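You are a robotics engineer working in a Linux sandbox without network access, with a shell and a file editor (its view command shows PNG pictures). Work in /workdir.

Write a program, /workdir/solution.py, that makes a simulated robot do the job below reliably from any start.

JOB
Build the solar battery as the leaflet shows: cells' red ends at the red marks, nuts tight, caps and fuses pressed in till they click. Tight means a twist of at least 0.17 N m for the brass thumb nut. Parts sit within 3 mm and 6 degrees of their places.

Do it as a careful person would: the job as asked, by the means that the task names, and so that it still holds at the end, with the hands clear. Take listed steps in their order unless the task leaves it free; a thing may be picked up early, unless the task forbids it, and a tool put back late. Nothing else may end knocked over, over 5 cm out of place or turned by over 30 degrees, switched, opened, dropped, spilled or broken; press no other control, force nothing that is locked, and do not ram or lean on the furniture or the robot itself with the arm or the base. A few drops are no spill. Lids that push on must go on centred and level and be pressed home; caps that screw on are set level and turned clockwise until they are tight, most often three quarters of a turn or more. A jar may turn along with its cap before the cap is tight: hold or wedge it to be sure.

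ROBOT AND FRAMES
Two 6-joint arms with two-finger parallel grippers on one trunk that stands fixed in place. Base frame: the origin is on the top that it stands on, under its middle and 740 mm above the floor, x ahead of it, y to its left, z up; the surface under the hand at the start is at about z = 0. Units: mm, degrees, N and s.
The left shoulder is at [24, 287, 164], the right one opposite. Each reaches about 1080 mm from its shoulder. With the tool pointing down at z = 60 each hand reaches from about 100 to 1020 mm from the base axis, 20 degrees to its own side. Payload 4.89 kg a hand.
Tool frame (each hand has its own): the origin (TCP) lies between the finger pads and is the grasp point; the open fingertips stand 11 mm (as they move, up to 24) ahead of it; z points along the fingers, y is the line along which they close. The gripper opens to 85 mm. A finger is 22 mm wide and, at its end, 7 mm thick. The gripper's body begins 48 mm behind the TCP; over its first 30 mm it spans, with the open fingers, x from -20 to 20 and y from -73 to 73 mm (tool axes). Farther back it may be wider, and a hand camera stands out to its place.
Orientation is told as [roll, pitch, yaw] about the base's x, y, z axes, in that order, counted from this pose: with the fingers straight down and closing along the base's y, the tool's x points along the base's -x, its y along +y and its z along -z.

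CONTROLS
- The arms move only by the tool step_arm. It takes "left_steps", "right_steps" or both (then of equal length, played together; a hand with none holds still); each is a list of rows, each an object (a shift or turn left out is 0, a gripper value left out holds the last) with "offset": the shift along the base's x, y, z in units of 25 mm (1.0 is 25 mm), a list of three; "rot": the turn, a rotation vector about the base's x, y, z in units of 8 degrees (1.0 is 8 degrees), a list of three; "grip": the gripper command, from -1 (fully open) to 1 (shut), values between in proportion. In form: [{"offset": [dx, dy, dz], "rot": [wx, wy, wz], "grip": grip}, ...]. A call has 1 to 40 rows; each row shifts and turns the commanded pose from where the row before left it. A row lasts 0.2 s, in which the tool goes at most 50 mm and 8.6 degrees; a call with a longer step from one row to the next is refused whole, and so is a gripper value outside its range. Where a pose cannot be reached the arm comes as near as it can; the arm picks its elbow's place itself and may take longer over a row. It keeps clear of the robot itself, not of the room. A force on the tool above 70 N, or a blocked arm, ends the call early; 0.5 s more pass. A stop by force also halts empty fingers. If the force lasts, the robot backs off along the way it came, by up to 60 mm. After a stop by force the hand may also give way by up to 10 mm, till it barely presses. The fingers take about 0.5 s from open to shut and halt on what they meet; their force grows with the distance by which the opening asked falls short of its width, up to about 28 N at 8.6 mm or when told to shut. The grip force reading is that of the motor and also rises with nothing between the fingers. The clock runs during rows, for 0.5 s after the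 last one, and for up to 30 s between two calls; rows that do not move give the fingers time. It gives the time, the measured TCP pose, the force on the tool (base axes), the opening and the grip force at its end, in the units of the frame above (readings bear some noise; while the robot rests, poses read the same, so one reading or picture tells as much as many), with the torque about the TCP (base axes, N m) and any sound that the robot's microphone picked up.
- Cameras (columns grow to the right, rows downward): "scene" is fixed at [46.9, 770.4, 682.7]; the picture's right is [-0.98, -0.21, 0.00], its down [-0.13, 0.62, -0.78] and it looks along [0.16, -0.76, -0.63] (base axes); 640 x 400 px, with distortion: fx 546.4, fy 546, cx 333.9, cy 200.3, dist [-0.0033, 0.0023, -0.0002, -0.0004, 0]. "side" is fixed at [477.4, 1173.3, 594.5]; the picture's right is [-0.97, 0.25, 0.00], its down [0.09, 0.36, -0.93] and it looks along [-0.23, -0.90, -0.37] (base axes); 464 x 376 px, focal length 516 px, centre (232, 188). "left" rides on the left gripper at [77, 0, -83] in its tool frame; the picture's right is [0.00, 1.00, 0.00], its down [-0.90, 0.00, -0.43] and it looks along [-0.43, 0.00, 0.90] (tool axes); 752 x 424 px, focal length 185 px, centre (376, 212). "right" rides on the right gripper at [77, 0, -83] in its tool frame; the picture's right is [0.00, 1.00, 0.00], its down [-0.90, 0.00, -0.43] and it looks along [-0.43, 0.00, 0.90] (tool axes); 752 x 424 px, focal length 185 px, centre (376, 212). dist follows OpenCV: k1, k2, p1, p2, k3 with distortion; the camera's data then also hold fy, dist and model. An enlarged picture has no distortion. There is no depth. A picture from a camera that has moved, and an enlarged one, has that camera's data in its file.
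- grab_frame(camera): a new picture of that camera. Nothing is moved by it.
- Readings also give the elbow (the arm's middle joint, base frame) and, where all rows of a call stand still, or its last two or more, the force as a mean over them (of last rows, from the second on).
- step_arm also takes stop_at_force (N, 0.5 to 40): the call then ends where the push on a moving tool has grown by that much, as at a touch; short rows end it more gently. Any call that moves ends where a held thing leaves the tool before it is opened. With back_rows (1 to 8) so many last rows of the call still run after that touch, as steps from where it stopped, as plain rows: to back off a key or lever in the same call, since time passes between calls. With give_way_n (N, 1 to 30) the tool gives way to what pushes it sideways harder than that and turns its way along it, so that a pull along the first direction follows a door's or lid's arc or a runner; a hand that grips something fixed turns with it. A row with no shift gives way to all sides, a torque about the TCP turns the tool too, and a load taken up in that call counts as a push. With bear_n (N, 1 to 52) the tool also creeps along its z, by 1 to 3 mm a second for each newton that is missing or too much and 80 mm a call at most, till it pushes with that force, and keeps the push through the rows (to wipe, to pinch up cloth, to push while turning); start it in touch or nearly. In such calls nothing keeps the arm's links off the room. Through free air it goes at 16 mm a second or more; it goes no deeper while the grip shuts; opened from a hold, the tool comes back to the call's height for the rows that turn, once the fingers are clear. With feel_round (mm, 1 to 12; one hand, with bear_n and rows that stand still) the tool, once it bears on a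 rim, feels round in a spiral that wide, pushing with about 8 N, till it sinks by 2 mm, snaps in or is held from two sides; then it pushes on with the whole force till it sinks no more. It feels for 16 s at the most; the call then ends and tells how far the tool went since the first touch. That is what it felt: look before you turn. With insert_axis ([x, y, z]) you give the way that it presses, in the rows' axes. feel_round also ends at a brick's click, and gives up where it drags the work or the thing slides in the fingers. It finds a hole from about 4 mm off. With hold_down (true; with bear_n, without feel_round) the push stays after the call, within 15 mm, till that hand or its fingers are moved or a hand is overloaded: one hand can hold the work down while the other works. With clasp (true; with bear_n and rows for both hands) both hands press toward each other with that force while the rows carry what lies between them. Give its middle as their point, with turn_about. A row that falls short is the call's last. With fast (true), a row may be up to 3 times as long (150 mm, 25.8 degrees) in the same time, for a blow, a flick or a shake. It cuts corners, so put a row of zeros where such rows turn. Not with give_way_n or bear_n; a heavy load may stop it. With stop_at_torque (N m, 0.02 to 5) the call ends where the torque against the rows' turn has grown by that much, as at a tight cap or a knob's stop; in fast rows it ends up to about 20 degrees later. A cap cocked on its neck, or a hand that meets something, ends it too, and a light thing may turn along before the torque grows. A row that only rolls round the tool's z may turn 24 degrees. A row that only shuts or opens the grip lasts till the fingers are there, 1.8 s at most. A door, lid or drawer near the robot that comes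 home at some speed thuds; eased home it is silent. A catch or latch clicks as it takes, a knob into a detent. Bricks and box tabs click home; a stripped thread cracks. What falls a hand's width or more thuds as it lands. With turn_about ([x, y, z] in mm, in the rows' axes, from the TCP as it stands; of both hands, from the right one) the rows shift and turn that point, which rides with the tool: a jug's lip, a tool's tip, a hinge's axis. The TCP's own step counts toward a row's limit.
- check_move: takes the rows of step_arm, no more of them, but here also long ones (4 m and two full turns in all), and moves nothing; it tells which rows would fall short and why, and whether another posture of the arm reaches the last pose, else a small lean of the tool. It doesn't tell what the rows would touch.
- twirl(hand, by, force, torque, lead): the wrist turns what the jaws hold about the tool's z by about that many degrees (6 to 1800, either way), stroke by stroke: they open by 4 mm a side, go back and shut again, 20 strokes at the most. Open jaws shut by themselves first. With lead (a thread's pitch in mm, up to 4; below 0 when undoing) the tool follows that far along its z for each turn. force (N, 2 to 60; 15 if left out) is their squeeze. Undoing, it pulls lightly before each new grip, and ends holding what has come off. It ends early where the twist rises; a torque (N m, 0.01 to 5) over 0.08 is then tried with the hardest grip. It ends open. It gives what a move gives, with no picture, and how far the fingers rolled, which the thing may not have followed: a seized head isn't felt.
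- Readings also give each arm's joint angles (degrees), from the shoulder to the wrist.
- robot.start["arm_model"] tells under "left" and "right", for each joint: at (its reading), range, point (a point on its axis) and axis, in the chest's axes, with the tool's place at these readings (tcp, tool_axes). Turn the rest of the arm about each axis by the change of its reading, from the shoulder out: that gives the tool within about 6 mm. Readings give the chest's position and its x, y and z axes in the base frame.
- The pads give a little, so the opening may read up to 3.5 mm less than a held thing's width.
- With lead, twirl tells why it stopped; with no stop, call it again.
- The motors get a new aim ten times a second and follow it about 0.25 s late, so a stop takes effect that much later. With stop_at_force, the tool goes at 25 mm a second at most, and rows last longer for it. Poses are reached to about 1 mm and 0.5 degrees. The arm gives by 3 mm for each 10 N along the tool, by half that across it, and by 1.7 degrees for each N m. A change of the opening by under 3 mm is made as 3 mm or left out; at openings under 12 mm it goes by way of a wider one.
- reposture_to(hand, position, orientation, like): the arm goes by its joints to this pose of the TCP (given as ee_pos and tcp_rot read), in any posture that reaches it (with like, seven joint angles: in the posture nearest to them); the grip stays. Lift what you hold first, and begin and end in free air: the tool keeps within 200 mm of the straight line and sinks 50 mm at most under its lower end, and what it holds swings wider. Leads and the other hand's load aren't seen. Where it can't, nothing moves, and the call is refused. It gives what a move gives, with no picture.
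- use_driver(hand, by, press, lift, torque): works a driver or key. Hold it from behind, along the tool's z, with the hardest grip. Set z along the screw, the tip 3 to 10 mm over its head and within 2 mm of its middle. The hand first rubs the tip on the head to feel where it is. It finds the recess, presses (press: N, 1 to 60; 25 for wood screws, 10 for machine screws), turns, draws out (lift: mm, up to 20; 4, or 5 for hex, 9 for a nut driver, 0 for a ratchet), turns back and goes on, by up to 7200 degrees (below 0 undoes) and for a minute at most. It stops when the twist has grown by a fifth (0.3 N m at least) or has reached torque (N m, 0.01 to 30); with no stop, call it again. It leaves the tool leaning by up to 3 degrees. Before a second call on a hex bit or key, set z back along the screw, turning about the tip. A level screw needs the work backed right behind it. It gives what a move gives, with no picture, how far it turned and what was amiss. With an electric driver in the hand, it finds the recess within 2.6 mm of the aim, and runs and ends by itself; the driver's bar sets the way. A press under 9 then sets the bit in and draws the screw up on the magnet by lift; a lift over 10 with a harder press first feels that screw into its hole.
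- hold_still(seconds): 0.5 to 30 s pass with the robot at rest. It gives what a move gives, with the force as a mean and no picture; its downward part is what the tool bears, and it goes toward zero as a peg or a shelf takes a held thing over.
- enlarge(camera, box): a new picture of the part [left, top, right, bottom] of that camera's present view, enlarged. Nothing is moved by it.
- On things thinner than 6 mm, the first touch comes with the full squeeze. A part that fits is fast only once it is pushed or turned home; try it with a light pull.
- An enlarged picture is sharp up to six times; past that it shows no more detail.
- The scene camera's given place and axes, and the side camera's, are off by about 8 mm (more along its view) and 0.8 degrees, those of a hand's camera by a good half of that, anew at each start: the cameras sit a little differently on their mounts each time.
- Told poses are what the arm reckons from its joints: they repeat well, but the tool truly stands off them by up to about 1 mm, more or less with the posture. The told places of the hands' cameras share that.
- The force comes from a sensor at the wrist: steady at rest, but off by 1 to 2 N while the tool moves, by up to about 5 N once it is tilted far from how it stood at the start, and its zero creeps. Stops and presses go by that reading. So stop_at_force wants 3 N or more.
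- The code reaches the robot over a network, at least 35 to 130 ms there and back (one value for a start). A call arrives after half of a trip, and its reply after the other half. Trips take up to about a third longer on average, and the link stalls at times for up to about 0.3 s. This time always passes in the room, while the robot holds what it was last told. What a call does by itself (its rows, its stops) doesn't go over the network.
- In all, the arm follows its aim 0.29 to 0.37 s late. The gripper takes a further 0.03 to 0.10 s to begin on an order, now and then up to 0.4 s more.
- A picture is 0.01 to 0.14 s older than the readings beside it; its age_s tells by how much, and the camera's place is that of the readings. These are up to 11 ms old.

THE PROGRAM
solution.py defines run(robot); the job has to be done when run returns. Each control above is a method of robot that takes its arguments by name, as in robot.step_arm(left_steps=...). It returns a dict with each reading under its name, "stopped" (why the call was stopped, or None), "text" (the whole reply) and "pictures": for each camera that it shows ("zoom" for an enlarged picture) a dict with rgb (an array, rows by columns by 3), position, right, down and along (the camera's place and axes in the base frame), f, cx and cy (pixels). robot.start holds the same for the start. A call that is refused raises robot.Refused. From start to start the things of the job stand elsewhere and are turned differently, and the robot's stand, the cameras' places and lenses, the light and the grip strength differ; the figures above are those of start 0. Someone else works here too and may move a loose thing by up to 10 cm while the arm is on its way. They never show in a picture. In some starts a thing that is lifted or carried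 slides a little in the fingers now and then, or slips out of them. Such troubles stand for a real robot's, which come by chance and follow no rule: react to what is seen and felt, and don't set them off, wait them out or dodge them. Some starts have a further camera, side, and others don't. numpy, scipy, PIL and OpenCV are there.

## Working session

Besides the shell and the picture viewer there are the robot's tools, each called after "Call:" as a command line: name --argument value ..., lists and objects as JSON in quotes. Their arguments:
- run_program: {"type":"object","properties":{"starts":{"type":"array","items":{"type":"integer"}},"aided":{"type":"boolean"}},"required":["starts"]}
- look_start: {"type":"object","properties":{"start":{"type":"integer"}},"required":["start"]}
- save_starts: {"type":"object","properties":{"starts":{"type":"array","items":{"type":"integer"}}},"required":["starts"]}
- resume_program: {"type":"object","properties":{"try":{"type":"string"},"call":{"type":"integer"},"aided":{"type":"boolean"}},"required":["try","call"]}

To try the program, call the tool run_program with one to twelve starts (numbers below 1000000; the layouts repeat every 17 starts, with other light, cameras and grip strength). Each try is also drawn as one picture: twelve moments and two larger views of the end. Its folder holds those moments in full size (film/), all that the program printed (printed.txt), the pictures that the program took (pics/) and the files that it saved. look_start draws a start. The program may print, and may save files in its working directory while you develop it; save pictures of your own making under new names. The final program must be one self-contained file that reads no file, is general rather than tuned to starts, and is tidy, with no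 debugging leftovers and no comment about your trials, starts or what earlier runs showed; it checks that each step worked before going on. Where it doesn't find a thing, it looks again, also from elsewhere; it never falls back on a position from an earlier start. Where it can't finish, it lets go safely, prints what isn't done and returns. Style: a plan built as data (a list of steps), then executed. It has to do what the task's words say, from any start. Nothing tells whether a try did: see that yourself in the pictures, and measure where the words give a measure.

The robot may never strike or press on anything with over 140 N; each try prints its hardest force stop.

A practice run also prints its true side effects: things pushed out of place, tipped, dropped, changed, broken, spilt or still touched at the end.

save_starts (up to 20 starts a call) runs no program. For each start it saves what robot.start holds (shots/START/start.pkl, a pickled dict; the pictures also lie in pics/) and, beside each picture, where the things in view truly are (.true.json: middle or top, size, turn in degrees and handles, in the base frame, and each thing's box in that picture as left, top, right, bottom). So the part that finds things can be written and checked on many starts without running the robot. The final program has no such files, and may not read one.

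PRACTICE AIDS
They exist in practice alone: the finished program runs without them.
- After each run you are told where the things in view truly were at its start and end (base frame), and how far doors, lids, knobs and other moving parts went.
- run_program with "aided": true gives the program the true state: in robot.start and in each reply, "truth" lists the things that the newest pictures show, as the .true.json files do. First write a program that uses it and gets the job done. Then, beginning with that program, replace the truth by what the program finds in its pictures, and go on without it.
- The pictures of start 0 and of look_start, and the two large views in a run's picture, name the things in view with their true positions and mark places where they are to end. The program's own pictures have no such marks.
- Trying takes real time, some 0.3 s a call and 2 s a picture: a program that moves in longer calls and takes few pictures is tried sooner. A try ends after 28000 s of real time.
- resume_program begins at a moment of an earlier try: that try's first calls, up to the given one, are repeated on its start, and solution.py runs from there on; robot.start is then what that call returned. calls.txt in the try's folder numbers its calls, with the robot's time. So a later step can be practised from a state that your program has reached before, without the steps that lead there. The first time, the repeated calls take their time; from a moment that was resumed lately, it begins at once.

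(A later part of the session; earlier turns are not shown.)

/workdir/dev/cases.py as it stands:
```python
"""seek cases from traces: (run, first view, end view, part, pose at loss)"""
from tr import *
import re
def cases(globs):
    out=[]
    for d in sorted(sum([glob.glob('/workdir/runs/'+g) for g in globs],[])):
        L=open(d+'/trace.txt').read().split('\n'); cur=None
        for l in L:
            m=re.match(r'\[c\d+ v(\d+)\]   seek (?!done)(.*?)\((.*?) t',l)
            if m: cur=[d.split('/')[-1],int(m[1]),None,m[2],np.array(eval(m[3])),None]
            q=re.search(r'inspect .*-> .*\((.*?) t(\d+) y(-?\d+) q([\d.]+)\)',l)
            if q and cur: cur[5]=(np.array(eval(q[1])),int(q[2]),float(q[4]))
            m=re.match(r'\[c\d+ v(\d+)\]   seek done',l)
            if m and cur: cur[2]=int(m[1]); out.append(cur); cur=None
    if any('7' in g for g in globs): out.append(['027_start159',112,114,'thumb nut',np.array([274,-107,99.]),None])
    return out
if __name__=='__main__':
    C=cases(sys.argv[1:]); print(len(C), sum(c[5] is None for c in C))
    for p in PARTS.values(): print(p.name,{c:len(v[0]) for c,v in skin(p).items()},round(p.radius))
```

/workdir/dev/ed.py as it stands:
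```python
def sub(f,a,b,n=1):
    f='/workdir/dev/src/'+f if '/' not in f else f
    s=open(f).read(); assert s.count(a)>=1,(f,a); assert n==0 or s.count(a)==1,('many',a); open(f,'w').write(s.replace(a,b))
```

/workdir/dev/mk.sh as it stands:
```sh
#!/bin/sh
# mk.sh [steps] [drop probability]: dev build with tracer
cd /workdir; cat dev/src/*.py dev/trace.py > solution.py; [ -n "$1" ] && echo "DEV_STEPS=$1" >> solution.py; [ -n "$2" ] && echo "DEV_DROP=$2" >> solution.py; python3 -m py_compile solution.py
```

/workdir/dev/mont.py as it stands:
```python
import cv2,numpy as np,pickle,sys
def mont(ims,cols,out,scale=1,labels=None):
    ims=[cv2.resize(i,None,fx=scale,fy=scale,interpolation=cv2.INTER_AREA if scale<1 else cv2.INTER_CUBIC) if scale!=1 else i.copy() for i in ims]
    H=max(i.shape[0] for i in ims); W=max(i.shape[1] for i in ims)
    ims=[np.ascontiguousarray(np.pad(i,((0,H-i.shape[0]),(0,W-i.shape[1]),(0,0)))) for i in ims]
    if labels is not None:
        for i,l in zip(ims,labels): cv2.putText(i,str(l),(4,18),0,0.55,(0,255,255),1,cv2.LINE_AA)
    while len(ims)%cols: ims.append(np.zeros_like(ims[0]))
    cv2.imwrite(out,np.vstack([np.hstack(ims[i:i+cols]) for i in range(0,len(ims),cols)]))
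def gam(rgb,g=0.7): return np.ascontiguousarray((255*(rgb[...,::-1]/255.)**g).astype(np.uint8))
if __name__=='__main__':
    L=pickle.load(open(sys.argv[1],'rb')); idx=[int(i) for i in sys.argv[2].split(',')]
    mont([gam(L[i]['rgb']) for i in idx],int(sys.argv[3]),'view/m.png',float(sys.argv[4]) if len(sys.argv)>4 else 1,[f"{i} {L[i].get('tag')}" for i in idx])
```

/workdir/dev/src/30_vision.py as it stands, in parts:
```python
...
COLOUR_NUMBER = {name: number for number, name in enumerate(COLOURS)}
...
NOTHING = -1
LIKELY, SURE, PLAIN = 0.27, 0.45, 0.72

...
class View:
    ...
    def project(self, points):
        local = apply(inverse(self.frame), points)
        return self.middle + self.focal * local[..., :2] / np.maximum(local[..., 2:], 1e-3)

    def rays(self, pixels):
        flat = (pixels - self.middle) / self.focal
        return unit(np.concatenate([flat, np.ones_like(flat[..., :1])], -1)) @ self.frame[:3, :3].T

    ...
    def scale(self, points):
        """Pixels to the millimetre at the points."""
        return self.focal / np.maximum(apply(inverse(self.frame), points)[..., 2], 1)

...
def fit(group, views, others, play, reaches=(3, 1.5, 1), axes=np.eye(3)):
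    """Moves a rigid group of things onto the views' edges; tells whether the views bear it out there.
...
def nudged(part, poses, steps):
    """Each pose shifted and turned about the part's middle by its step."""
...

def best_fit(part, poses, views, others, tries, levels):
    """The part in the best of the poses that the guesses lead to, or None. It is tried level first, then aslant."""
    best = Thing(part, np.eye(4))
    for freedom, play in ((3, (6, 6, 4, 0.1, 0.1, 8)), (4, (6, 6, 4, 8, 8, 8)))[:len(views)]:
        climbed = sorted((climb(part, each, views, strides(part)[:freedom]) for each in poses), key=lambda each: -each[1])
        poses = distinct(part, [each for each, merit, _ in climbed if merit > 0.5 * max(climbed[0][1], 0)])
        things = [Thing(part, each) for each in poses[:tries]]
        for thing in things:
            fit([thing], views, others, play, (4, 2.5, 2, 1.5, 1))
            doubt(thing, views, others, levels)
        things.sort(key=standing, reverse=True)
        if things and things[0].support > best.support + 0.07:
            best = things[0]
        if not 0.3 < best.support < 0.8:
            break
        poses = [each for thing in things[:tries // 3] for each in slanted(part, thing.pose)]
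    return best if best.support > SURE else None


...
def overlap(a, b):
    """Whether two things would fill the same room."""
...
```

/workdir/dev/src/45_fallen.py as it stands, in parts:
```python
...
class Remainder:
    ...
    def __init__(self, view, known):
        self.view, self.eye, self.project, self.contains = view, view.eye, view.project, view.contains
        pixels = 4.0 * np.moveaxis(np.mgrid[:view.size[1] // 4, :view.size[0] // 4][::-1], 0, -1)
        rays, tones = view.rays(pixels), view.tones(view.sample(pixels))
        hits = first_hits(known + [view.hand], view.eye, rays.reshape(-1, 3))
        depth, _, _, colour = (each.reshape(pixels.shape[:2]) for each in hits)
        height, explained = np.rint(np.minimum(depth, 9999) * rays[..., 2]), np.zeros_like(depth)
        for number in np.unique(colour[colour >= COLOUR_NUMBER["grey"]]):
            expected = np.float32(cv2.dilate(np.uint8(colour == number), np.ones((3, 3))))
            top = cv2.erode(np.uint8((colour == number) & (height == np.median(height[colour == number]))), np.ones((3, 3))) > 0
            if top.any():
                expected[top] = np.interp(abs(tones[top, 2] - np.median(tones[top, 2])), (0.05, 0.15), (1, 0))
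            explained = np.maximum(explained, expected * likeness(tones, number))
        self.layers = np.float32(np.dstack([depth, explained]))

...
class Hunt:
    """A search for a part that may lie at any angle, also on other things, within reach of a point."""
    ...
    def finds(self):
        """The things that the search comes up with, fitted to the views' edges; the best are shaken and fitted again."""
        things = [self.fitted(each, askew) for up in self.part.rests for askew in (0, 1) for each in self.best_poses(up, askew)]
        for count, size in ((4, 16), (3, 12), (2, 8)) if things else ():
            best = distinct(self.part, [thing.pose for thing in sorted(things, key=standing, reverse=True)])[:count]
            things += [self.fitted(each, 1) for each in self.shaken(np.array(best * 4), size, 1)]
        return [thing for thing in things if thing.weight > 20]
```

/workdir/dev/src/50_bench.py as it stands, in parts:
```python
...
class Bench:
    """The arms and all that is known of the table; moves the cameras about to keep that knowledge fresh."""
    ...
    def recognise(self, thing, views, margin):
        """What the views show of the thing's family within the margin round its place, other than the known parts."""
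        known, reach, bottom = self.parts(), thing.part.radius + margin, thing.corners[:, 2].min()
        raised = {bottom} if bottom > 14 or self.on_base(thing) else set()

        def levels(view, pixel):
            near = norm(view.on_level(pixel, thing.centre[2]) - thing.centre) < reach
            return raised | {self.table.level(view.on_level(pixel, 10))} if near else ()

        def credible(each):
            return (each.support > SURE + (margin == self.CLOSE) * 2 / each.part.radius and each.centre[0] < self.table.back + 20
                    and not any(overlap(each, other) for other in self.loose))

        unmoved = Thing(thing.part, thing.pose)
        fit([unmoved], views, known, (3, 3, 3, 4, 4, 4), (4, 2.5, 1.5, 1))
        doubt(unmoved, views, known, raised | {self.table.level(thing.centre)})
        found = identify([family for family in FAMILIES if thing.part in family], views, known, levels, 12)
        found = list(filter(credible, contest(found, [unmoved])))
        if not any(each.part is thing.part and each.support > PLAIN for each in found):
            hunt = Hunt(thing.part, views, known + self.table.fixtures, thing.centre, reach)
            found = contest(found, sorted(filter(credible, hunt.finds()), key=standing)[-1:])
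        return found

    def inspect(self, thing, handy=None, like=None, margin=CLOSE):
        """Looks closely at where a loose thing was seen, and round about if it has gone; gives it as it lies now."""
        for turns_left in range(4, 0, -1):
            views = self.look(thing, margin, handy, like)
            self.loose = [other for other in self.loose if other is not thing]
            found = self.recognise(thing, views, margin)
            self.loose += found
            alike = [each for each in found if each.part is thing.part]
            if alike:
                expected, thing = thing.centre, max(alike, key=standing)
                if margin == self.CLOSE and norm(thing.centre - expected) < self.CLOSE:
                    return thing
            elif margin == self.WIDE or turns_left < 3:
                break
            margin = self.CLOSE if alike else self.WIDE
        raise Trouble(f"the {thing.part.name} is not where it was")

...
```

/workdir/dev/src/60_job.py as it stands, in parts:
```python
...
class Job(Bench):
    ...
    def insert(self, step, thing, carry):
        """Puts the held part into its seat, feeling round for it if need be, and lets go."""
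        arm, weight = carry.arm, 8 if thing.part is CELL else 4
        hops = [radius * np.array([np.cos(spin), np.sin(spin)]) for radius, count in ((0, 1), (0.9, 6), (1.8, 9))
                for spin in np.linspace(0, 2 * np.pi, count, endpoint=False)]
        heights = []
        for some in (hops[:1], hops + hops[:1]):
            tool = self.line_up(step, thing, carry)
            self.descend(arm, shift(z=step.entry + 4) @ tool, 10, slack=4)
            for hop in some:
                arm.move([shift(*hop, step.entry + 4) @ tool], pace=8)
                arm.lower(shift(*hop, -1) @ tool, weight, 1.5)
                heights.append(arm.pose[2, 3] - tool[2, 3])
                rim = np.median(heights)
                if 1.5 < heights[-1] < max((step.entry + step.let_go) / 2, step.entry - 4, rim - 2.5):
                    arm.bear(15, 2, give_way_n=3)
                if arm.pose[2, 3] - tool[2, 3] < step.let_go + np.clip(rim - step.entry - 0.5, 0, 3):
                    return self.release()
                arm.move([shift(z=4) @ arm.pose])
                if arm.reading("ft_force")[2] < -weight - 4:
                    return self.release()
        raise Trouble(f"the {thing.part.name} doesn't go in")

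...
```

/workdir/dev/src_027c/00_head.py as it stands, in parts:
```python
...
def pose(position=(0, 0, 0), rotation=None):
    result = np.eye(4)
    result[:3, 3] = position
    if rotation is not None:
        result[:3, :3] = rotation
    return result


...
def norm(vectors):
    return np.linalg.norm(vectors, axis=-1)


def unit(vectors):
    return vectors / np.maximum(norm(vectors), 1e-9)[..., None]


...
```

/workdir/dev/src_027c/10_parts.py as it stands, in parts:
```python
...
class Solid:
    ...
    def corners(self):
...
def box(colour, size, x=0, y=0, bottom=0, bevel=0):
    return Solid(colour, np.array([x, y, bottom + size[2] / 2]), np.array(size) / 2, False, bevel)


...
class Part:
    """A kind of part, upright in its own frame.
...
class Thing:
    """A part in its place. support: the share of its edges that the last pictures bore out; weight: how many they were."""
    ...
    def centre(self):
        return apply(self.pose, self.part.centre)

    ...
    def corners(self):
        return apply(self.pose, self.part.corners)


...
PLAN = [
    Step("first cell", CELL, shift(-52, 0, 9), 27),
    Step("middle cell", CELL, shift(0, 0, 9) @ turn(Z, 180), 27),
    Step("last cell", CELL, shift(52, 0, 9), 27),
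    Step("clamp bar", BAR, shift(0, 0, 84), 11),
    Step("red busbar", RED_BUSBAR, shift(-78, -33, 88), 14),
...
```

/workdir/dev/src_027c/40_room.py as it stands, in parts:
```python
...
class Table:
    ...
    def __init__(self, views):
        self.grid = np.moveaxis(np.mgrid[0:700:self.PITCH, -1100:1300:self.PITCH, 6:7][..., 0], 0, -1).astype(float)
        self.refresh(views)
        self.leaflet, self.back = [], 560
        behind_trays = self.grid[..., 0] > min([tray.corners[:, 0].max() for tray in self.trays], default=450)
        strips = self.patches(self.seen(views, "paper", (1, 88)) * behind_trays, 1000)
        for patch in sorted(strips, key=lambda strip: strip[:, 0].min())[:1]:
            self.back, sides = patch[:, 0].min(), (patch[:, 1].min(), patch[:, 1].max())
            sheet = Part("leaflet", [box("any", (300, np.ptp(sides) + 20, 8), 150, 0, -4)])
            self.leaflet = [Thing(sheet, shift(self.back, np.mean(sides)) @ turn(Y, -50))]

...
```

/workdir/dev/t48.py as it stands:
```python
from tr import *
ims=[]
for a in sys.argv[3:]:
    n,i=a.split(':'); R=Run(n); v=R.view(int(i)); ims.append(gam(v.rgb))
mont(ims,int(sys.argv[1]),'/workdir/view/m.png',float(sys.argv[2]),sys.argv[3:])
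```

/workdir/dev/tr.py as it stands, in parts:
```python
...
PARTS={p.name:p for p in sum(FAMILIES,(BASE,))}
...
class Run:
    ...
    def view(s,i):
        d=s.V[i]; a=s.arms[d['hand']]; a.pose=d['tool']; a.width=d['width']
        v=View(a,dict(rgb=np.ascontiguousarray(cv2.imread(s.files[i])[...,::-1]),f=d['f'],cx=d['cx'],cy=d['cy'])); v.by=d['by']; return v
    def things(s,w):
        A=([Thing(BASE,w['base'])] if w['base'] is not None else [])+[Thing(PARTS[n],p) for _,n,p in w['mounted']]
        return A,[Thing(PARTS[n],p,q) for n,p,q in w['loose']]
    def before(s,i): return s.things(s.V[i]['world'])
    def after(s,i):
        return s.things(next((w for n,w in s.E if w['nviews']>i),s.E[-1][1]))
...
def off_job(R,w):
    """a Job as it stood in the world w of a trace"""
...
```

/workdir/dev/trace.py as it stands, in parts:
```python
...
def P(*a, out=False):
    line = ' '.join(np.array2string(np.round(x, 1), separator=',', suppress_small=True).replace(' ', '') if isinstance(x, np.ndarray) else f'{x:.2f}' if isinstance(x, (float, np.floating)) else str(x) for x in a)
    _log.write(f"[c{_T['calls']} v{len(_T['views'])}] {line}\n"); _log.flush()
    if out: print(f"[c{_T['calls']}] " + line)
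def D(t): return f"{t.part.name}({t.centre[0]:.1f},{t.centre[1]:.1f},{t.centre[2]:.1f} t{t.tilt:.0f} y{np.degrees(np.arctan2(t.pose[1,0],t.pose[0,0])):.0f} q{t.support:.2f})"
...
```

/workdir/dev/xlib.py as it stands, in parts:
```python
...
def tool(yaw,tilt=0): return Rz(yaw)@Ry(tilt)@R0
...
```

```bash
cd /workdir/dev; python3 - <<'E'
from ed import sub
sub('60_job.py','''                rim = np.median(heights)
''','''                rim, touch = np.median(heights), arm.pose[:2, 3]
''')
sub('60_job.py','''                if arm.pose[2, 3] - tool[2, 3] < step.let_go + np.clip(rim - step.entry - 0.5, 0, 3):
''','''                skid = norm(arm.pose[:2, 3] - touch)
                if arm.pose[2, 3] - tool[2, 3] + skid / 2 < step.let_go + np.clip(rim - step.entry - 0.5, 0, 3):
''')
sub('30_vision.py','''def best_fit(''','''def straightened(thing, views, others):
    """The thing, set upright if it seems to lean a little and the views bear that out nearly as well."""
    if not 1 < thing.tilt < 14:
        return thing
    step = np.r_[0 * X, thing.tilt * unit(np.cross(thing.pose[:3, 2], Z))]
    upright = Thing(thing.part, nudged(thing.part, thing.pose[None], step[None])[0])
    fit([upright], views, others, (2, 2, 2, 0.1, 0.1, 4), (2, 1.5, 1))
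    return upright if upright.support > thing.support - 0.07 else thing


def best_fit(''')
E
cat > t57.py <<'E'
"""straightening benchmark on close looks with small tilts"""
from tr import *
import re
for d in sorted(sum([glob.glob('/workdir/runs/'+g) for g in sys.argv[1:]],[])):
    R=None
    for l in open(d+'/trace.txt'):
        m=re.match(r'\[c\d+ v(\d+)\]   inspect .*-> (.*?)\((.*?) t(\d+) ',l)
        if m and 3<=int(m[4])<14:
            R=R or Run(d.split('/')[-1]); i=int(m[1])-2; V=[R.view(i),R.view(i+1)]; A,L=R.after(i+1); c=np.array(eval(m[3]))
            t=min(L,key=lambda t:norm(t.centre-c)); O=A+[x for x in L if x is not t]
            fit([t],V,O,(1,1,1,2,2,2),(1,))
            step = np.r_[0 * X, t.tilt * unit(np.cross(t.pose[:3, 2], Z))]
            u = Thing(t.part, nudged(t.part, t.pose[None], step[None])[0]); fit([u], V, O, (2, 2, 2, 0.1, 0.1, 4), (2, 1.5, 1))
            print(d.split('/')[-1],i,D(t),'->',D(u),f'{u.support-t.support:+.2f}')
E
python3 t57.py '023_*' '027_*' | cut -c1-170
```

```text
023_start121 116 thumb nut(200.9,289.7,10.3 t7 y-0 q0.84 w73) -> thumb nut(200.1,289.8,10.5 t0 y-0 q0.81 w70) -0.03
023_start123 79 thumb nut(240.0,-259.6,14.9 t2 y-15 q0.76 w67) -> thumb nut(239.7,-259.6,15.0 t0 y-15 q0.74 w69) -0.01
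023_start123 104 thumb nut(202.6,124.9,9.3 t11 y-8 q0.85 w75) -> thumb nut(201.3,124.8,8.9 t0 y-8 q0.79 w69) -0.06
023_start124 72 thumb nut(138.8,239.8,8.8 t1 y-16 q0.85 w68) -> thumb nut(138.9,239.7,8.8 t0 y-16 q0.85 w67) -0.01
023_start124 98 thumb nut(258.7,393.2,14.3 t3 y-1 q0.76 w69) -> thumb nut(258.9,393.1,14.4 t0 y-1 q0.76 w67) +0.00
023_start125 89 thumb nut(305.0,-255.3,14.5 t1 y-1 q0.87 w67) -> thumb nut(305.0,-255.2,14.6 t0 y-1 q0.85 w70) -0.02
023_start125 101 thumb nut(231.9,388.7,8.5 t5 y2 q0.82 w73) -> thumb nut(231.8,389.3,8.7 t0 y2 q0.82 w66) -0.00
023_start127 57 clamp bar(387.3,-314.7,12.2 t0 y13 q0.62 w106) -> clamp bar(387.1,-314.7,12.2 t0 y13 q0.61 w82) -0.02
023_start127 92 thumb nut(239.8,215.0,13.9 t3 y8 q0.85 w67) -> thumb nut(240.1,214.8,13.8 t0 y8 q0.85 w69) -0.00
023_start128 81 thumb nut(242.2,-221.7,9.7 t7 y-7 q0.63 w73) -> thumb nut(242.3,-220.8,9.3 t0 y-7 q0.57 w69) -0.06
023_start128 87 thumb nut(201.7,273.0,10.7 t9 y7 q0.80 w73) -> thumb nut(200.7,273.3,10.8 t0 y7 q0.78 w69) -0.02
023_start129 75 thumb nut(291.6,-259.9,14.8 t3 y-13 q0.88 w67) -> thumb nut(291.9,-260.0,14.7 t0 y-13 q0.87 w68) -0.01
023_start129 99 thumb nut(202.1,354.4,9.2 t7 y-8 q0.87 w71) -> thumb nut(201.3,354.5,8.8 t0 y-8 q0.84 w66) -0.02
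023_start131 48 red busbar(355.5,203.8,10.6 t3 y96 q0.91 w169) -> red busbar(355.5,203.8,10.5 t0 y96 q0.89 w166) -0.02
023_start131 60 orange busbar(285.2,30.2,5.0 t3 y69 q0.89 w166) -> orange busbar(285.4,30.2,5.0 t0 y69 q0.87 w166) -0.03
023_start131 78 thumb nut(239.3,-259.3,15.0 t4 y8 q0.82 w73) -> thumb nut(239.6,-259.6,15.0 t0 y8 q0.83 w67) +0.01
023_start131 90 thumb nut(291.3,-259.3,15.3 t2 y-5 q0.89 w66) -> thumb nut(291.5,-259.4,15.3 t0 y-5 q0.88 w69) -0.01
023_start131 97 thumb nut(161.9,243.0,8.4 t0 y-4 q0.87 w66) -> thumb nut(161.9,243.0,8.4 t0 y-4 q0.84 w70) -0.02
023_start132 90 thumb nut(251.4,368.4,14.5 t3 y-16 q0.78 w69) -> thumb nut(251.7,368.2,14.5 t0 y-16 q0.79 w68) +0.01
023_start132 96 thumb nut(306.4,-268.3,15.4 t5 y-1 q0.87 w67) -> thumb nut(306.0,-267.8,15.5 t0 y-1 q0.86 w68) -0.02
023_start134 78 thumb nut(74.2,305.3,8.6 t3 y-35 q0.77 w97) -> thumb nut(74.4,305.0,8.9 t0 y-35 q0.74 w95) -0.03
023_start134 91 thumb nut(199.8,280.2,9.5 t8 y-4 q0.82 w73) -> thumb nut(198.9,280.2,9.6 t0 y-4 q0.79 w70) -0.03
023_start134 104 thumb nut(225.7,-289.2,7.7 t3 y4 q0.70 w71) -> thumb nut(226.0,-288.9,7.7 t0 y4 q0.68 w69) -0.01
023_start134 128 black cap(395.9,-260.2,15.9 t3 y10 q0.73 w49) -> black cap(395.8,-259.9,15.6 t0 y10 q0.70 w52) -0.03
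```

```bash
cd /workdir/dev; python3 - <<'E'
from ed import sub
sub('50_bench.py','''        return found

    def inspect(''','''        return [straightened(each, views, known) for each in found]

    def inspect(''')
E
cat > t58.py <<'E'
"""recognise benchmark on the last close look of each recorded inspect"""
from tr import *
import re,dv
from multiprocessing import Pool
def one(d):
    R=Run(d.split('/')[-1]); out=[]; j=None; n=0; hunts=[0]
    f=Hunt.finds
    def g(s): hunts[0]+=1; return f(s)
    Hunt.finds=g; t00=time.process_time()
    for l in open(d+'/trace.txt'):
        m=re.match(r'\[c\d+ v(\d+)\]   inspect .*-> (.*?)\((.*?) t(\d+) .*q([\d.]+)',l)
        if m:
            i=int(m[1])-2; V=[R.view(i),R.view(i+1)]; c=np.array(eval(m[3])); w=R.V[i]['world']
            if j is None: j=off_job(R,w); tab=j.table
            A,L=R.things(w); j.base=A[0]; j.mounted={next(s for s in PLAN if s.label==l):t for (l,_,_),t in zip(w['mounted'],A[1:])}
            cand=[t for t in L if t.part.name==m[2] and norm(t.centre-c)<30]
            if not cand: continue
            t=min(cand,key=lambda t:norm(t.centre-c)); j.loose=[x for x in L if x is not t]; h=hunts[0]; t0=time.process_time(); n+=1
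            F=j.recognise(t,V,18); a=[x for x in F if x.part is t.part]; b=max(a,key=standing,default=None)
            if b is None or len(F)>1 or norm(b.centre-c)>1.5 or hunts[0]>h:
                out.append(f"{d.split('/')[-1]} {i} {'HUNT' if hunts[0]>h else ''} {time.process_time()-t0:.0f}s was {m[2]}({m[3]} t{m[4]} q{m[5]}) -> "+' '.join(D(x) for x in F))
    Hunt.finds=f
    return out+[f'{d[-12:]} {n} inspects {hunts[0]} hunts {time.process_time()-t00:.0f}s']
with Pool(2) as P:
    for o in P.imap(one,sorted(sum([glob.glob('/workdir/runs/'+g) for g in sys.argv[1:]],[]))):
        print('\n'.join(o),flush=True)
E
timeout 575 python3 t58.py '027_*' 2>&1 | cut -c1-220
```

```text
027_start148 36 HUNT 20s was cell(450.5,324.8,51.1 t0 q0.70) -> cell(450.5,324.8,51.0 t0 y-90 q0.70 w304)
027_start148 3 inspects 1 hunts 22s
027_start149 24 HUNT 20s was cell(449.9,164.9,50.9 t0 q0.70) -> cell(449.9,164.9,50.8 t0 y-90 q0.70 w301)
027_start149 30 HUNT 21s was cell(449.7,244.9,50.9 t0 q0.71) -> cell(449.7,244.9,50.9 t0 y-90 q0.70 w301)
027_start149 36 HUNT 21s was cell(449.6,324.7,51.3 t0 q0.70) -> cell(449.6,324.7,51.3 t0 y-90 q0.70 w301)
027_start149 21 inspects 3 hunts 79s
027_start150 24 HUNT 21s was cell(450.0,314.9,51.7 t0 q0.70) -> cell(450.0,314.9,51.7 t0 y-90 q0.70 w294)
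027_start150 30 HUNT 21s was cell(450.1,394.7,50.9 t0 q0.70) -> cell(450.1,394.7,50.9 t0 y-90 q0.70 w303)
027_start150 36 HUNT 19s was cell(449.9,474.7,51.4 t0 q0.70) -> cell(449.9,474.7,51.4 t0 y-90 q0.70 w301)
027_start150 81 HUNT 8s was thumb nut(294.0,-94.5,14.3 t0 q0.73) -> thumb nut(294.0,-94.5,14.4 t0 y-77 q0.73 w69)
027_start150 93 HUNT 9s was thumb nut(261.0,445.7,14.7 t1 q0.60) -> thumb nut(261.2,445.7,14.9 t0 y72 q0.65 w70)
027_start150 99 HUNT 9s was thumb nut(167.4,415.6,8.4 t0 q0.68) -> thumb nut(167.4,415.6,8.3 t0 y-7 q0.68 w95)
027_start150 160 HUNT 12s was yellow fuse(199.9,118.6,4.8 t90 q0.71) -> yellow fuse(199.9,118.6,4.8 t90 y-30 q0.71 w164)
027_start150 23 inspects 7 hunts 109s
027_start151 54 HUNT 20s was cell(450.6,324.6,51.3 t0 q0.71) -> cell(450.6,324.6,51.2 t0 y-90 q0.71 w302)
027_start151 98 HUNT 7s was thumb nut(224.3,86.9,9.1 t0 q0.62) -> thumb nut(224.3,86.9,8.9 t0 y59 q0.64 w71)
027_start151 123 HUNT 8s was thumb nut(74.3,304.9,9.0 t0 q0.69) -> thumb nut(74.3,304.9,8.9 t0 y7 q0.69 w95)
027_start151 22 inspects 3 hunts 51s
027_start152 36 HUNT 19s was cell(449.7,324.8,50.9 t0 q0.71) -> cell(449.7,324.8,50.9 t0 y-90 q0.71 w304)
027_start152 21 inspects 1 hunts 40s
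027_start153 24 HUNT 19s was cell(449.2,165.1,50.8 t0 q0.71) -> cell(449.2,165.1,50.8 t0 y-90 q0.71 w302)
027_start153 30 HUNT 19s was cell(449.5,244.9,50.5 t0 q0.69) -> cell(449.5,244.9,50.5 t0 y-90 q0.69 w302)
027_start153 36 HUNT 20s was cell(434.5,348.8,50.4 t0 q0.69) -> cell(434.5,348.8,50.4 t0 y86 q0.70 w303)
027_start153 122 HUNT 9s was green fuse(476.7,-191.7,4.4 t90 q0.66) -> green fuse(476.7,-191.7,4.4 t90 y73 q0.66 w166)
027_start153 134 HUNT 12s was yellow fuse(487.1,-116.5,5.3 t90 q0.72) -> yellow fuse(487.1,-116.5,5.3 t90 y25 q0.72 w158)
027_start153 21 inspects 5 hunts 94s
027_start154 16 HUNT 20s was cell(454.1,551.2,51.2 t0 q0.68) -> cell(454.1,551.2,51.2 t0 y-104 q0.70 w356)
027_start154 22 HUNT 20s was cell(450.4,644.7,51.1 t0 q0.71) -> cell(450.4,644.7,51.1 t0 y-90 q0.71 w302)
027_start154 121 HUNT 12s was yellow fuse(179.9,260.6,5.6 t90 q0.70) -> yellow fuse(179.9,260.6,5.6 t90 y30 q0.70 w164)
027_start154 20 inspects 3 hunts 67s
027_start155 24 HUNT 20s was cell(449.9,165.2,50.9 t0 q0.71) -> cell(449.9,165.2,50.9 t0 y-90 q0.70 w302)
027_start155 36 HUNT 20s was cell(449.7,325.0,51.1 t0 q0.70) -> cell(449.7,325.0,51.1 t0 y-90 q0.70 w301)
027_start155 154 HUNT 8s was thumb nut(321.1,228.6,19.0 t90 q0.62) -> thumb nut(322.1,229.3,17.9 t86 y156 q0.75 w85)
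027_start155 166 HUNT 7s was black cap(396.2,-259.3,14.5 t0 q0.66) -> black cap(396.2,-259.3,14.5 t0 y-20 q0.66 w52)
027_start155 26 inspects 4 hunts 79s
027_start156 24 HUNT 19s was cell(450.2,164.9,51.4 t0 q0.68) -> cell(450.2,164.9,51.4 t0 y-90 q0.68 w301)
027_start156 30 HUNT 20s was cell(450.2,245.0,51.2 t0 q0.71) -> cell(450.2,245.0,51.2 t0 y-90 q0.70 w300)
027_start156 36 HUNT 19s was cell(450.1,324.9,51.1 t0 q0.71) -> cell(450.1,324.9,51.1 t0 y-90 q0.71 w303)
027_start156 144 HUNT 9s was green fuse(447.8,-259.6,23.0 t1 q0.77) -> green fuse(447.8,-259.7,23.0 t0 y90 q0.67 w93)
027_start156 21 inspects 4 hunts 85s
027_start157 30 HUNT 19s was cell(450.3,245.4,50.7 t0 q0.72) -> cell(450.3,245.4,50.8 t0 y-90 q0.72 w303)
027_start157 36 HUNT 19s was cell(450.2,325.4,51.0 t0 q0.70) -> cell(450.2,325.4,51.0 t0 y-90 q0.70 w302)
027_start157 117 HUNT 7s was black cap(396.0,-259.9,15.1 t0 q0.70) -> black cap(396.0,-260.0,15.1 t0 y18 q0.71 w51)
027_start157 123 HUNT 9s was green fuse(447.6,-205.8,4.6 t90 q0.70) -> green fuse(447.6,-205.8,4.6 t90 y-127 q0.70 w159)
027_start157 125 HUNT 10s was green fuse(497.2,-205.7,4.4 t90 q0.70) -> green fuse(497.2,-205.7,4.4 t90 y-128 q0.70 w150)
027_start157 21 inspects 5 hunts 81s
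027_start158 30 HUNT 20s was cell(449.7,345.2,51.7 t0 q0.69) -> cell(449.7,345.2,51.7 t0 y-90 q0.69 w302)
027_start158 36 HUNT 19s was cell(426.6,433.1,51.7 t0 q0.70) -> cell(426.6,433.1,51.7 t0 y87 q0.70 w301)
027_start158 136 HUNT 11s was yellow fuse(220.1,-40.3,5.5 t90 q0.71) -> yellow fuse(220.1,-40.3,5.5 t90 y30 q0.71 w170)
027_start158 22 inspects 3 hunts 70s
027_start159 24 HUNT 20s was cell(450.2,165.2,51.1 t0 q0.70) -> cell(450.2,165.2,51.1 t0 y-90 q0.70 w302)
027_start159 36 HUNT 20s was cell(469.8,326.7,51.1 t0 q0.72) -> cell(469.8,326.7,51.1 t0 y-40 q0.71 w333)
027_start159 16 inspects 2 hunts 52s
```

```bash
cd /workdir/dev; cat > t59.py <<'E'
"""recognise on the looks of the recorded seeks: what the hunt changes"""
from cases import *
import dv
from multiprocessing import Pool
def one(kc):
    k,c=kc; run,i0,i1,name,at,found=c; R=Run(run); out=[]; j=None
    idx=[i for i in range(i0,i1) if R.V[i]['by']=='look']
    for i in idx[::2]:
        V=[R.view(i),R.view(i+1)]; w=R.V[i]['world']
        if j is None: j=off_job(R,w)
        A,L=R.things(w); j.base=A[0]; j.mounted={next(s for s in PLAN if s.label==l):t for (l,_,_),t in zip(w['mounted'],A[1:])}
        part=PARTS[name]; aim=lambda t:sum(norm(v.project(t.centre)-v.size/2) for v in V)
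        cand=[t for t in L if t.part is part and aim(t)<260]
        if cand: t=min(cand,key=aim)
        else:
            L0=R.before(i0)[1]; t=min([x for x in L0 if x.part is part],key=lambda x:norm(x.centre-at),default=None)
            if t is None: continue
        j.loose=[x for x in L if x is not t]; wide=np.mean([v.size[0]/v.scale(t.centre) for v in V])>2*t.part.radius+330
        res=[]
        for plain in (0,0.8):
            dv.PLAIN=plain; f=Hunt.finds
            if not plain: Hunt.finds=lambda s:[]
            F=j.recognise(t,V,130 if wide else 18); Hunt.finds=f
            res.append(max([x for x in F if x.part is part],key=standing,default=None))
        a,b=res
        if b is not None and (a is None or norm(a.centre-b.centre)>2 or abs(a.tilt-b.tilt)>8):
            out.append(f"{k} {run} {i} {'W' if wide else 'C'} {a and D(a)} => {D(b)}")
        elif b is None: out.append(f"{k} {run} {i} {'W' if wide else 'C'} none {name}")
    return out
with Pool(2) as P:
    for o in P.imap(one,list(enumerate(cases(['02[4-7]_*'])))):
        for l in o: print(l,flush=True)
print('END')
E
nohup python3 t59.py > /tmp/t59.txt 2>&1 &
sleep 240; cat /tmp/t59.txt | cut -c1-200 | head -30
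```

```text
0 024_start102 27 C green fuse(425.6,-149.2,17.8 t20 y89 q0.73 w71) => green fuse(422.9,-148.6,12.7 t107 y88 q0.83 w82)
1 025_start0 27 C None => cell(438.9,101.3,105.4 t126 y-140 q0.52 w46)
1 025_start0 29 C none cell
2 025_start0 38 C none cell
3 025_start10 33 C None => cell(474.9,10.1,25.0 t91 y-88 q0.78 w157)
3 025_start10 35 W None => cell(474.7,10.2,24.8 t92 y-77 q0.74 w196)
4 025_start10 52 C None => cell(480.9,4.7,52.0 t89 y-97 q0.70 w38)
4 025_start10 54 C None => cell(471.0,-4.9,54.8 t90 y73 q0.53 w23)
4 025_start10 56 W cell(478.8,1.6,22.5 t96 y-38 q0.78 w203) => cell(547.0,178.3,37.5 t141 y-1 q0.86 w196)
6 025_start11 80 C None => cell(432.0,-100.9,81.1 t0 y-84 q0.71 w294)
6 025_start11 82 C None => cell(431.7,-101.1,80.9 t0 y-84 q0.77 w265)
6 025_start11 84 W None => cell(431.8,-101.1,81.7 t1 y-84 q0.61 w336)
```

```bash
cd /workdir/dev; python3 t48.py 2 0.8 025_start10:56 025_start10:57 025_start0:27 025_start0:28; cat /tmp/t59.txt | tail -n +12 | cut -c1-200
```

```text
6 025_start11 84 W None => cell(431.8,-101.1,81.7 t1 y-84 q0.61 w336)
7 025_start13 27 C None => cell(325.8,26.8,62.4 t27 y-4 q0.71 w325)
7 025_start13 29 C None => cell(326.0,27.0,61.9 t27 y-4 q0.77 w234)
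7 025_start13 31 W None => cell(326.0,27.1,61.9 t27 y-4 q0.58 w377)
```

View /workdir/view/m.png

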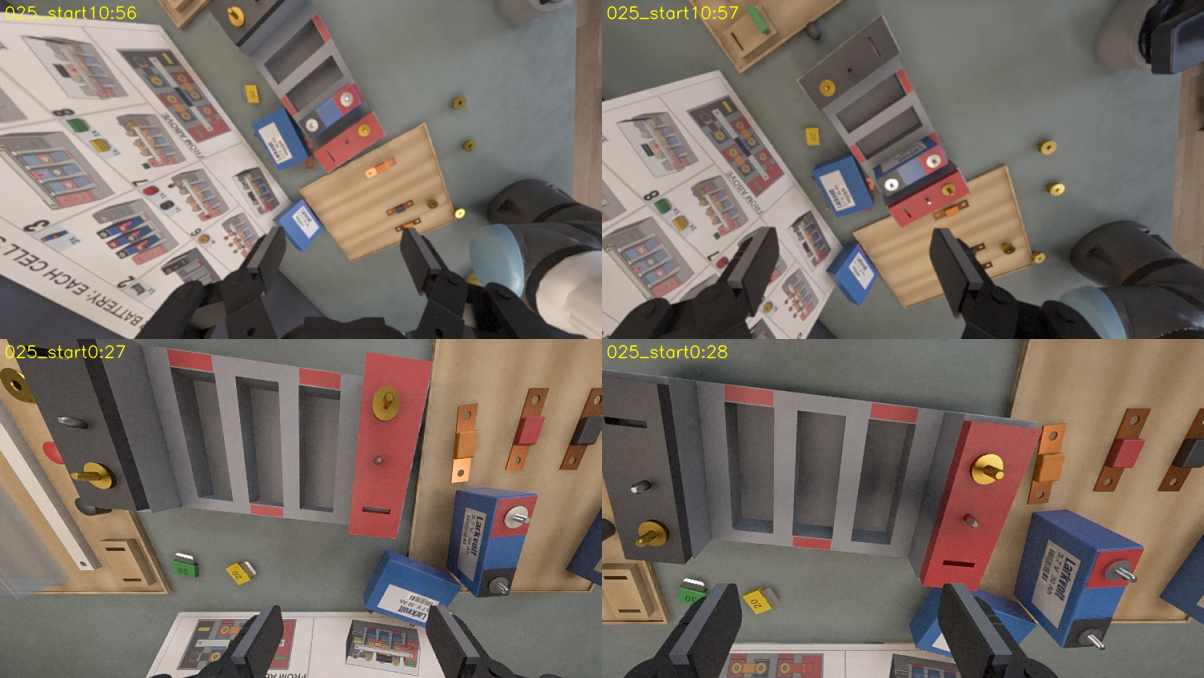

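```bash
cd /workdir/dev; python3 - <<'E'
from ed import sub
sub('50_bench.py','''        for turns_left in range(4, 0, -1):
''','''        widened = False
        for _ in range(6):
''')
sub('50_bench.py','''            alike = [each for each in found if each.part is thing.part]
            if alike:
                expected''','''            alike, widened = [each for each in found if each.part is thing.part], widened or margin == self.WIDE
            if alike:
                expected''')
sub('50_bench.py','''            elif margin == self.WIDE or turns_left < 3:
''','''            elif widened:
''')
sub('30_vision.py','0.27, 0.45, 0.72','0.27, 0.45, 0.66')
E
sed -n '/def recognise/,/def follow_base/p' src/50_bench.py; sleep 420; tail -n +16 /tmp/t59.txt | cut -c1-200
```

```text
    def recognise(self, thing, views, margin):
        """What the views show of the thing's family within the margin round its place, other than the known parts."""
        known, reach, bottom = self.parts(), thing.part.radius + margin, thing.corners[:, 2].min()
        raised = {bottom} if bottom > 14 or self.on_base(thing) else set()

        def levels(view, pixel):
            near = norm(view.on_level(pixel, thing.centre[2]) - thing.centre) < reach
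            return raised | {self.table.level(view.on_level(pixel, 10))} if near else ()

        def credible(each):
            return (each.support > SURE + (margin == self.CLOSE) * 2 / each.part.radius and each.centre[0] < self.table.back + 20
                    and not any(overlap(each, other) for other in self.loose))

        unmoved = Thing(thing.part, thing.pose)
        fit([unmoved], views, known, (3, 3, 3, 4, 4, 4), (4, 2.5, 1.5, 1))
        doubt(unmoved, views, known, raised | {self.table.level(thing.centre)})
        found = identify([family for family in FAMILIES if thing.part in family], views, known, levels, 12)
        found = list(filter(credible, contest(found, [unmoved])))
        if not any(each.part is thing.part and each.support > PLAIN for each in found):
            hunt = Hunt(thing.part, views, known + self.table.fixtures, thing.centre, reach)
            found = contest(found, sorted(filter(credible, hunt.finds()), key=standing)[-1:])
        return [straightened(each, views, known) for each in found]

    def inspect(self, thing, handy=None, like=None, margin=CLOSE):
        """Looks closely at where a loose thing was seen, and round about if it has gone; gives it as it lies now."""
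        widened = False
        for _ in range(6):
            views = self.look(thing, margin, handy, like)
            self.loose = [other for other in self.loose if other is not thing]
            found = self.recognise(thing, views, margin)
            self.loose += found
            alike, widened = [each for each in found if each.part is thing.part], widened or margin == self.WIDE
            if alike:
                expected, thing = thing.centre, max(alike, key=standing)
                if margin == self.CLOSE and norm(thing.centre - expected) < self.CLOSE:
                    return thing
            elif widened:
                break
            margin = self.CLOSE if alike else self.WIDE
        raise Trouble(f"the {thing.part.name} is not where it was")

    def follow_base(self, views, *others):
12 025_start13 103 C None => red busbar(269.6,-97.0,96.2 t107 y173 q0.64 w112)
13 025_start13 152 C None => red busbar(319.2,356.2,11.6 t176 y41 q0.85 w69)
17 025_start13 254 C none red cap
17 025_start13 256 W None => red cap(319.7,-343.2,15.3 t90 y-157 q0.90 w81)
18 025_start13 273 C none red cap
19 025_start13 298 C None => black cap(422.2,-121.1,93.9 t0 y-62 q0.84 w21)
19 025_start13 300 C None => black cap(392.1,-63.3,105.5 t81 y155 q0.71 w30)
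19 025_start13 302 W None => black cap(560.2,-176.0,41.0 t88 y-97 q0.64 w63)
22 025_start13 480 C none yellow fuse
22 025_start13 482 C none yellow fuse
22 025_start13 484 W None => yellow fuse(281.0,-122.8,101.5 t60 y-6 q0.76 w54)
23 025_start16 33 C None => cell(346.6,-29.9,81.0 t0 y-73 q0.54 w264)
23 025_start16 35 C None => cell(346.1,-29.6,81.2 t0 y-73 q0.61 w265)
26 025_start16 70 C none clamp bar
26 025_start16 72 W None => clamp bar(542.4,-66.6,138.4 t112 y127 q0.50 w138)
29 025_start16 162 C None => orange busbar(136.6,-157.3,9.4 t16 y75 q0.75 w112)
29 025_start16 164 W orange busbar(136.7,-157.1,5.7 t180 y74 q0.69 w192) => orange busbar(137.1,-157.2,6.2 t171 y74 q0.76 w216)
30 025_start16 183 C None => orange busbar(89.6,-127.3,5.8 t0 y168 q0.89 w179)
31 025_start16 188 C orange busbar(318.9,-27.6,82.8 t174 y-78 q0.61 w176) => orange busbar(319.3,-27.5,89.8 t0 y102 q0.77 w183)
31 025_start16 190 C orange busbar(319.0,-27.7,82.9 t180 y-78 q0.62 w134) => orange busbar(319.1,-27.6,90.1 t0 y102 q0.79 w183)
33 025_start16 215 C None => thumb nut(340.0,-157.8,98.4 t123 y-120 q0.63 w57)
33 025_start16 217 C none thumb nut
34 025_start16 236 C none thumb nut
35 025_start16 257 C None => black cap(326.1,-25.6,58.8 t107 y-77 q0.76 w45)
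35 025_start16 261 C none black cap
38 025_start2 49 C none cell
38 025_start2 51 C none cell
43 025_start2 195 C None => red cap(232.0,-106.3,101.4 t108 y-57 q0.65 w46)
43 025_start2 197 C None => red cap(233.9,-107.7,101.2 t179 y-83 q0.60 w52)
44 025_start2 206 C None => black cap(462.5,-189.7,10.8 t161 y-145 q0.61 w78)
44 025_start2 208 W black cap(464.0,-191.5,10.4 t90 y115 q0.63 w59) => black cap(560.0,-54.3,28.7 t123 y-3 q0.66 w66)
45 025_start2 223 C none black cap
46 025_start2 244 C yellow fuse(178.0,20.7,10.3 t0 y25 q0.66 w49) => yellow fuse(178.1,20.4,5.2 t93 y25 q0.76 w140)
```

```bash
cd /workdir/dev; python3 - <<'E'
from ed import sub
sub('40_room.py','''sheet = Part("leaflet", [box("any",''','''sheet = Part("leaflet", [box("paper",''')
sub('45_fallen.py','''        height, explained = np.rint(np.minimum(depth, 9999) * rays[..., 2]), np.zeros_like(depth)
''','''        height, explained = np.rint(np.minimum(depth, 9999) * rays[..., 2]), 0.9 * (colour == COLOUR_NUMBER["paper"])
''')
sub('50_bench.py','''            return (each.support > SURE + (margin == self.CLOSE) * 2 / each.part.radius and each.centre[0] < self.table.back + 20
                    and not any(overlap(each, other) for other in self.loose))
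''','''            return (each.support > SURE + (margin == self.CLOSE) * 2 / each.part.radius
                    and each.corners[:, 0].min() < self.table.back - 5 and not any(overlap(each, other) for other in self.loose))
''')
E
python3 t48.py 3 0.62 025_start13:298 025_start13:300 025_start13:302 025_start16:70 025_start16:72 025_start2:206 ; grep -n "v29[0-9]\]\|v30[0-9]\]" ../runs/025_start13/trace.txt | grep -v "step_" | cut -c1-160 | head; tail -n +49 /tmp/t59.txt | cut -c1-200
```

```text
1026:[c1273 v291]   inspect black cap(274.5,-107.1,49.9 t180 y-15 q0.47) -> black cap(282.3,-107.7,66.9 t0 y-9 q0.64) cpu1.6
1027:[c1273 v291]   choose None
1028:[c1273 v291]   ! drag the black cap can't be reached
1029:[c1273 v291]   ! attempt the black cap can't be reached
1030:[c1273 v291] == black cap
1036:[c1287 v295]   ! inspect the black cap is not where it was
1037:[c1287 v295]   ! attempt the black cap is not where it was
1038:[c1287 v295] == black cap
1041:[c1293 v297]   inspect black cap(390.6,-269.7,16.3 t0 y5 q0.85) -> black cap(390.2,-269.7,15.0 t0 y-10 q0.79) cpu1.4
1042:[c1293 v297]   choose right cost 0.44  lean 0.01 0.04 open 36.00 to [418.9,-67.1,91.6] cpu0.9
47 025_start2 252 C None => yellow fuse(433.3,432.3,16.0 t27 y-43 q0.72 w46)
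```

View /workdir/view/m.png

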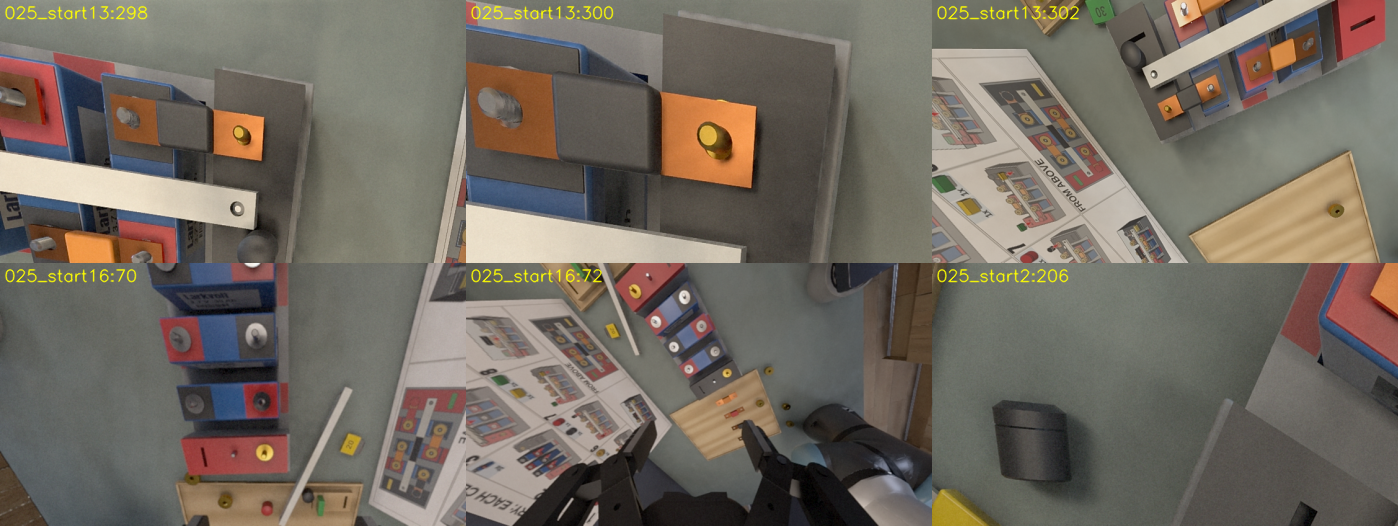

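```bash
cd /workdir/dev; pkill -f t59.py; tail -n +50 /tmp/t59.txt | cut -c1-200; python3 - <<'E'
from ed import sub
sub('45_fallen.py','thing.weight > 20]','thing.weight > 35]')
E
./mk.sh 'range(19)' 0.6
```

```text
48 025_start3 27 C none cell
48 025_start3 29 C none cell
```

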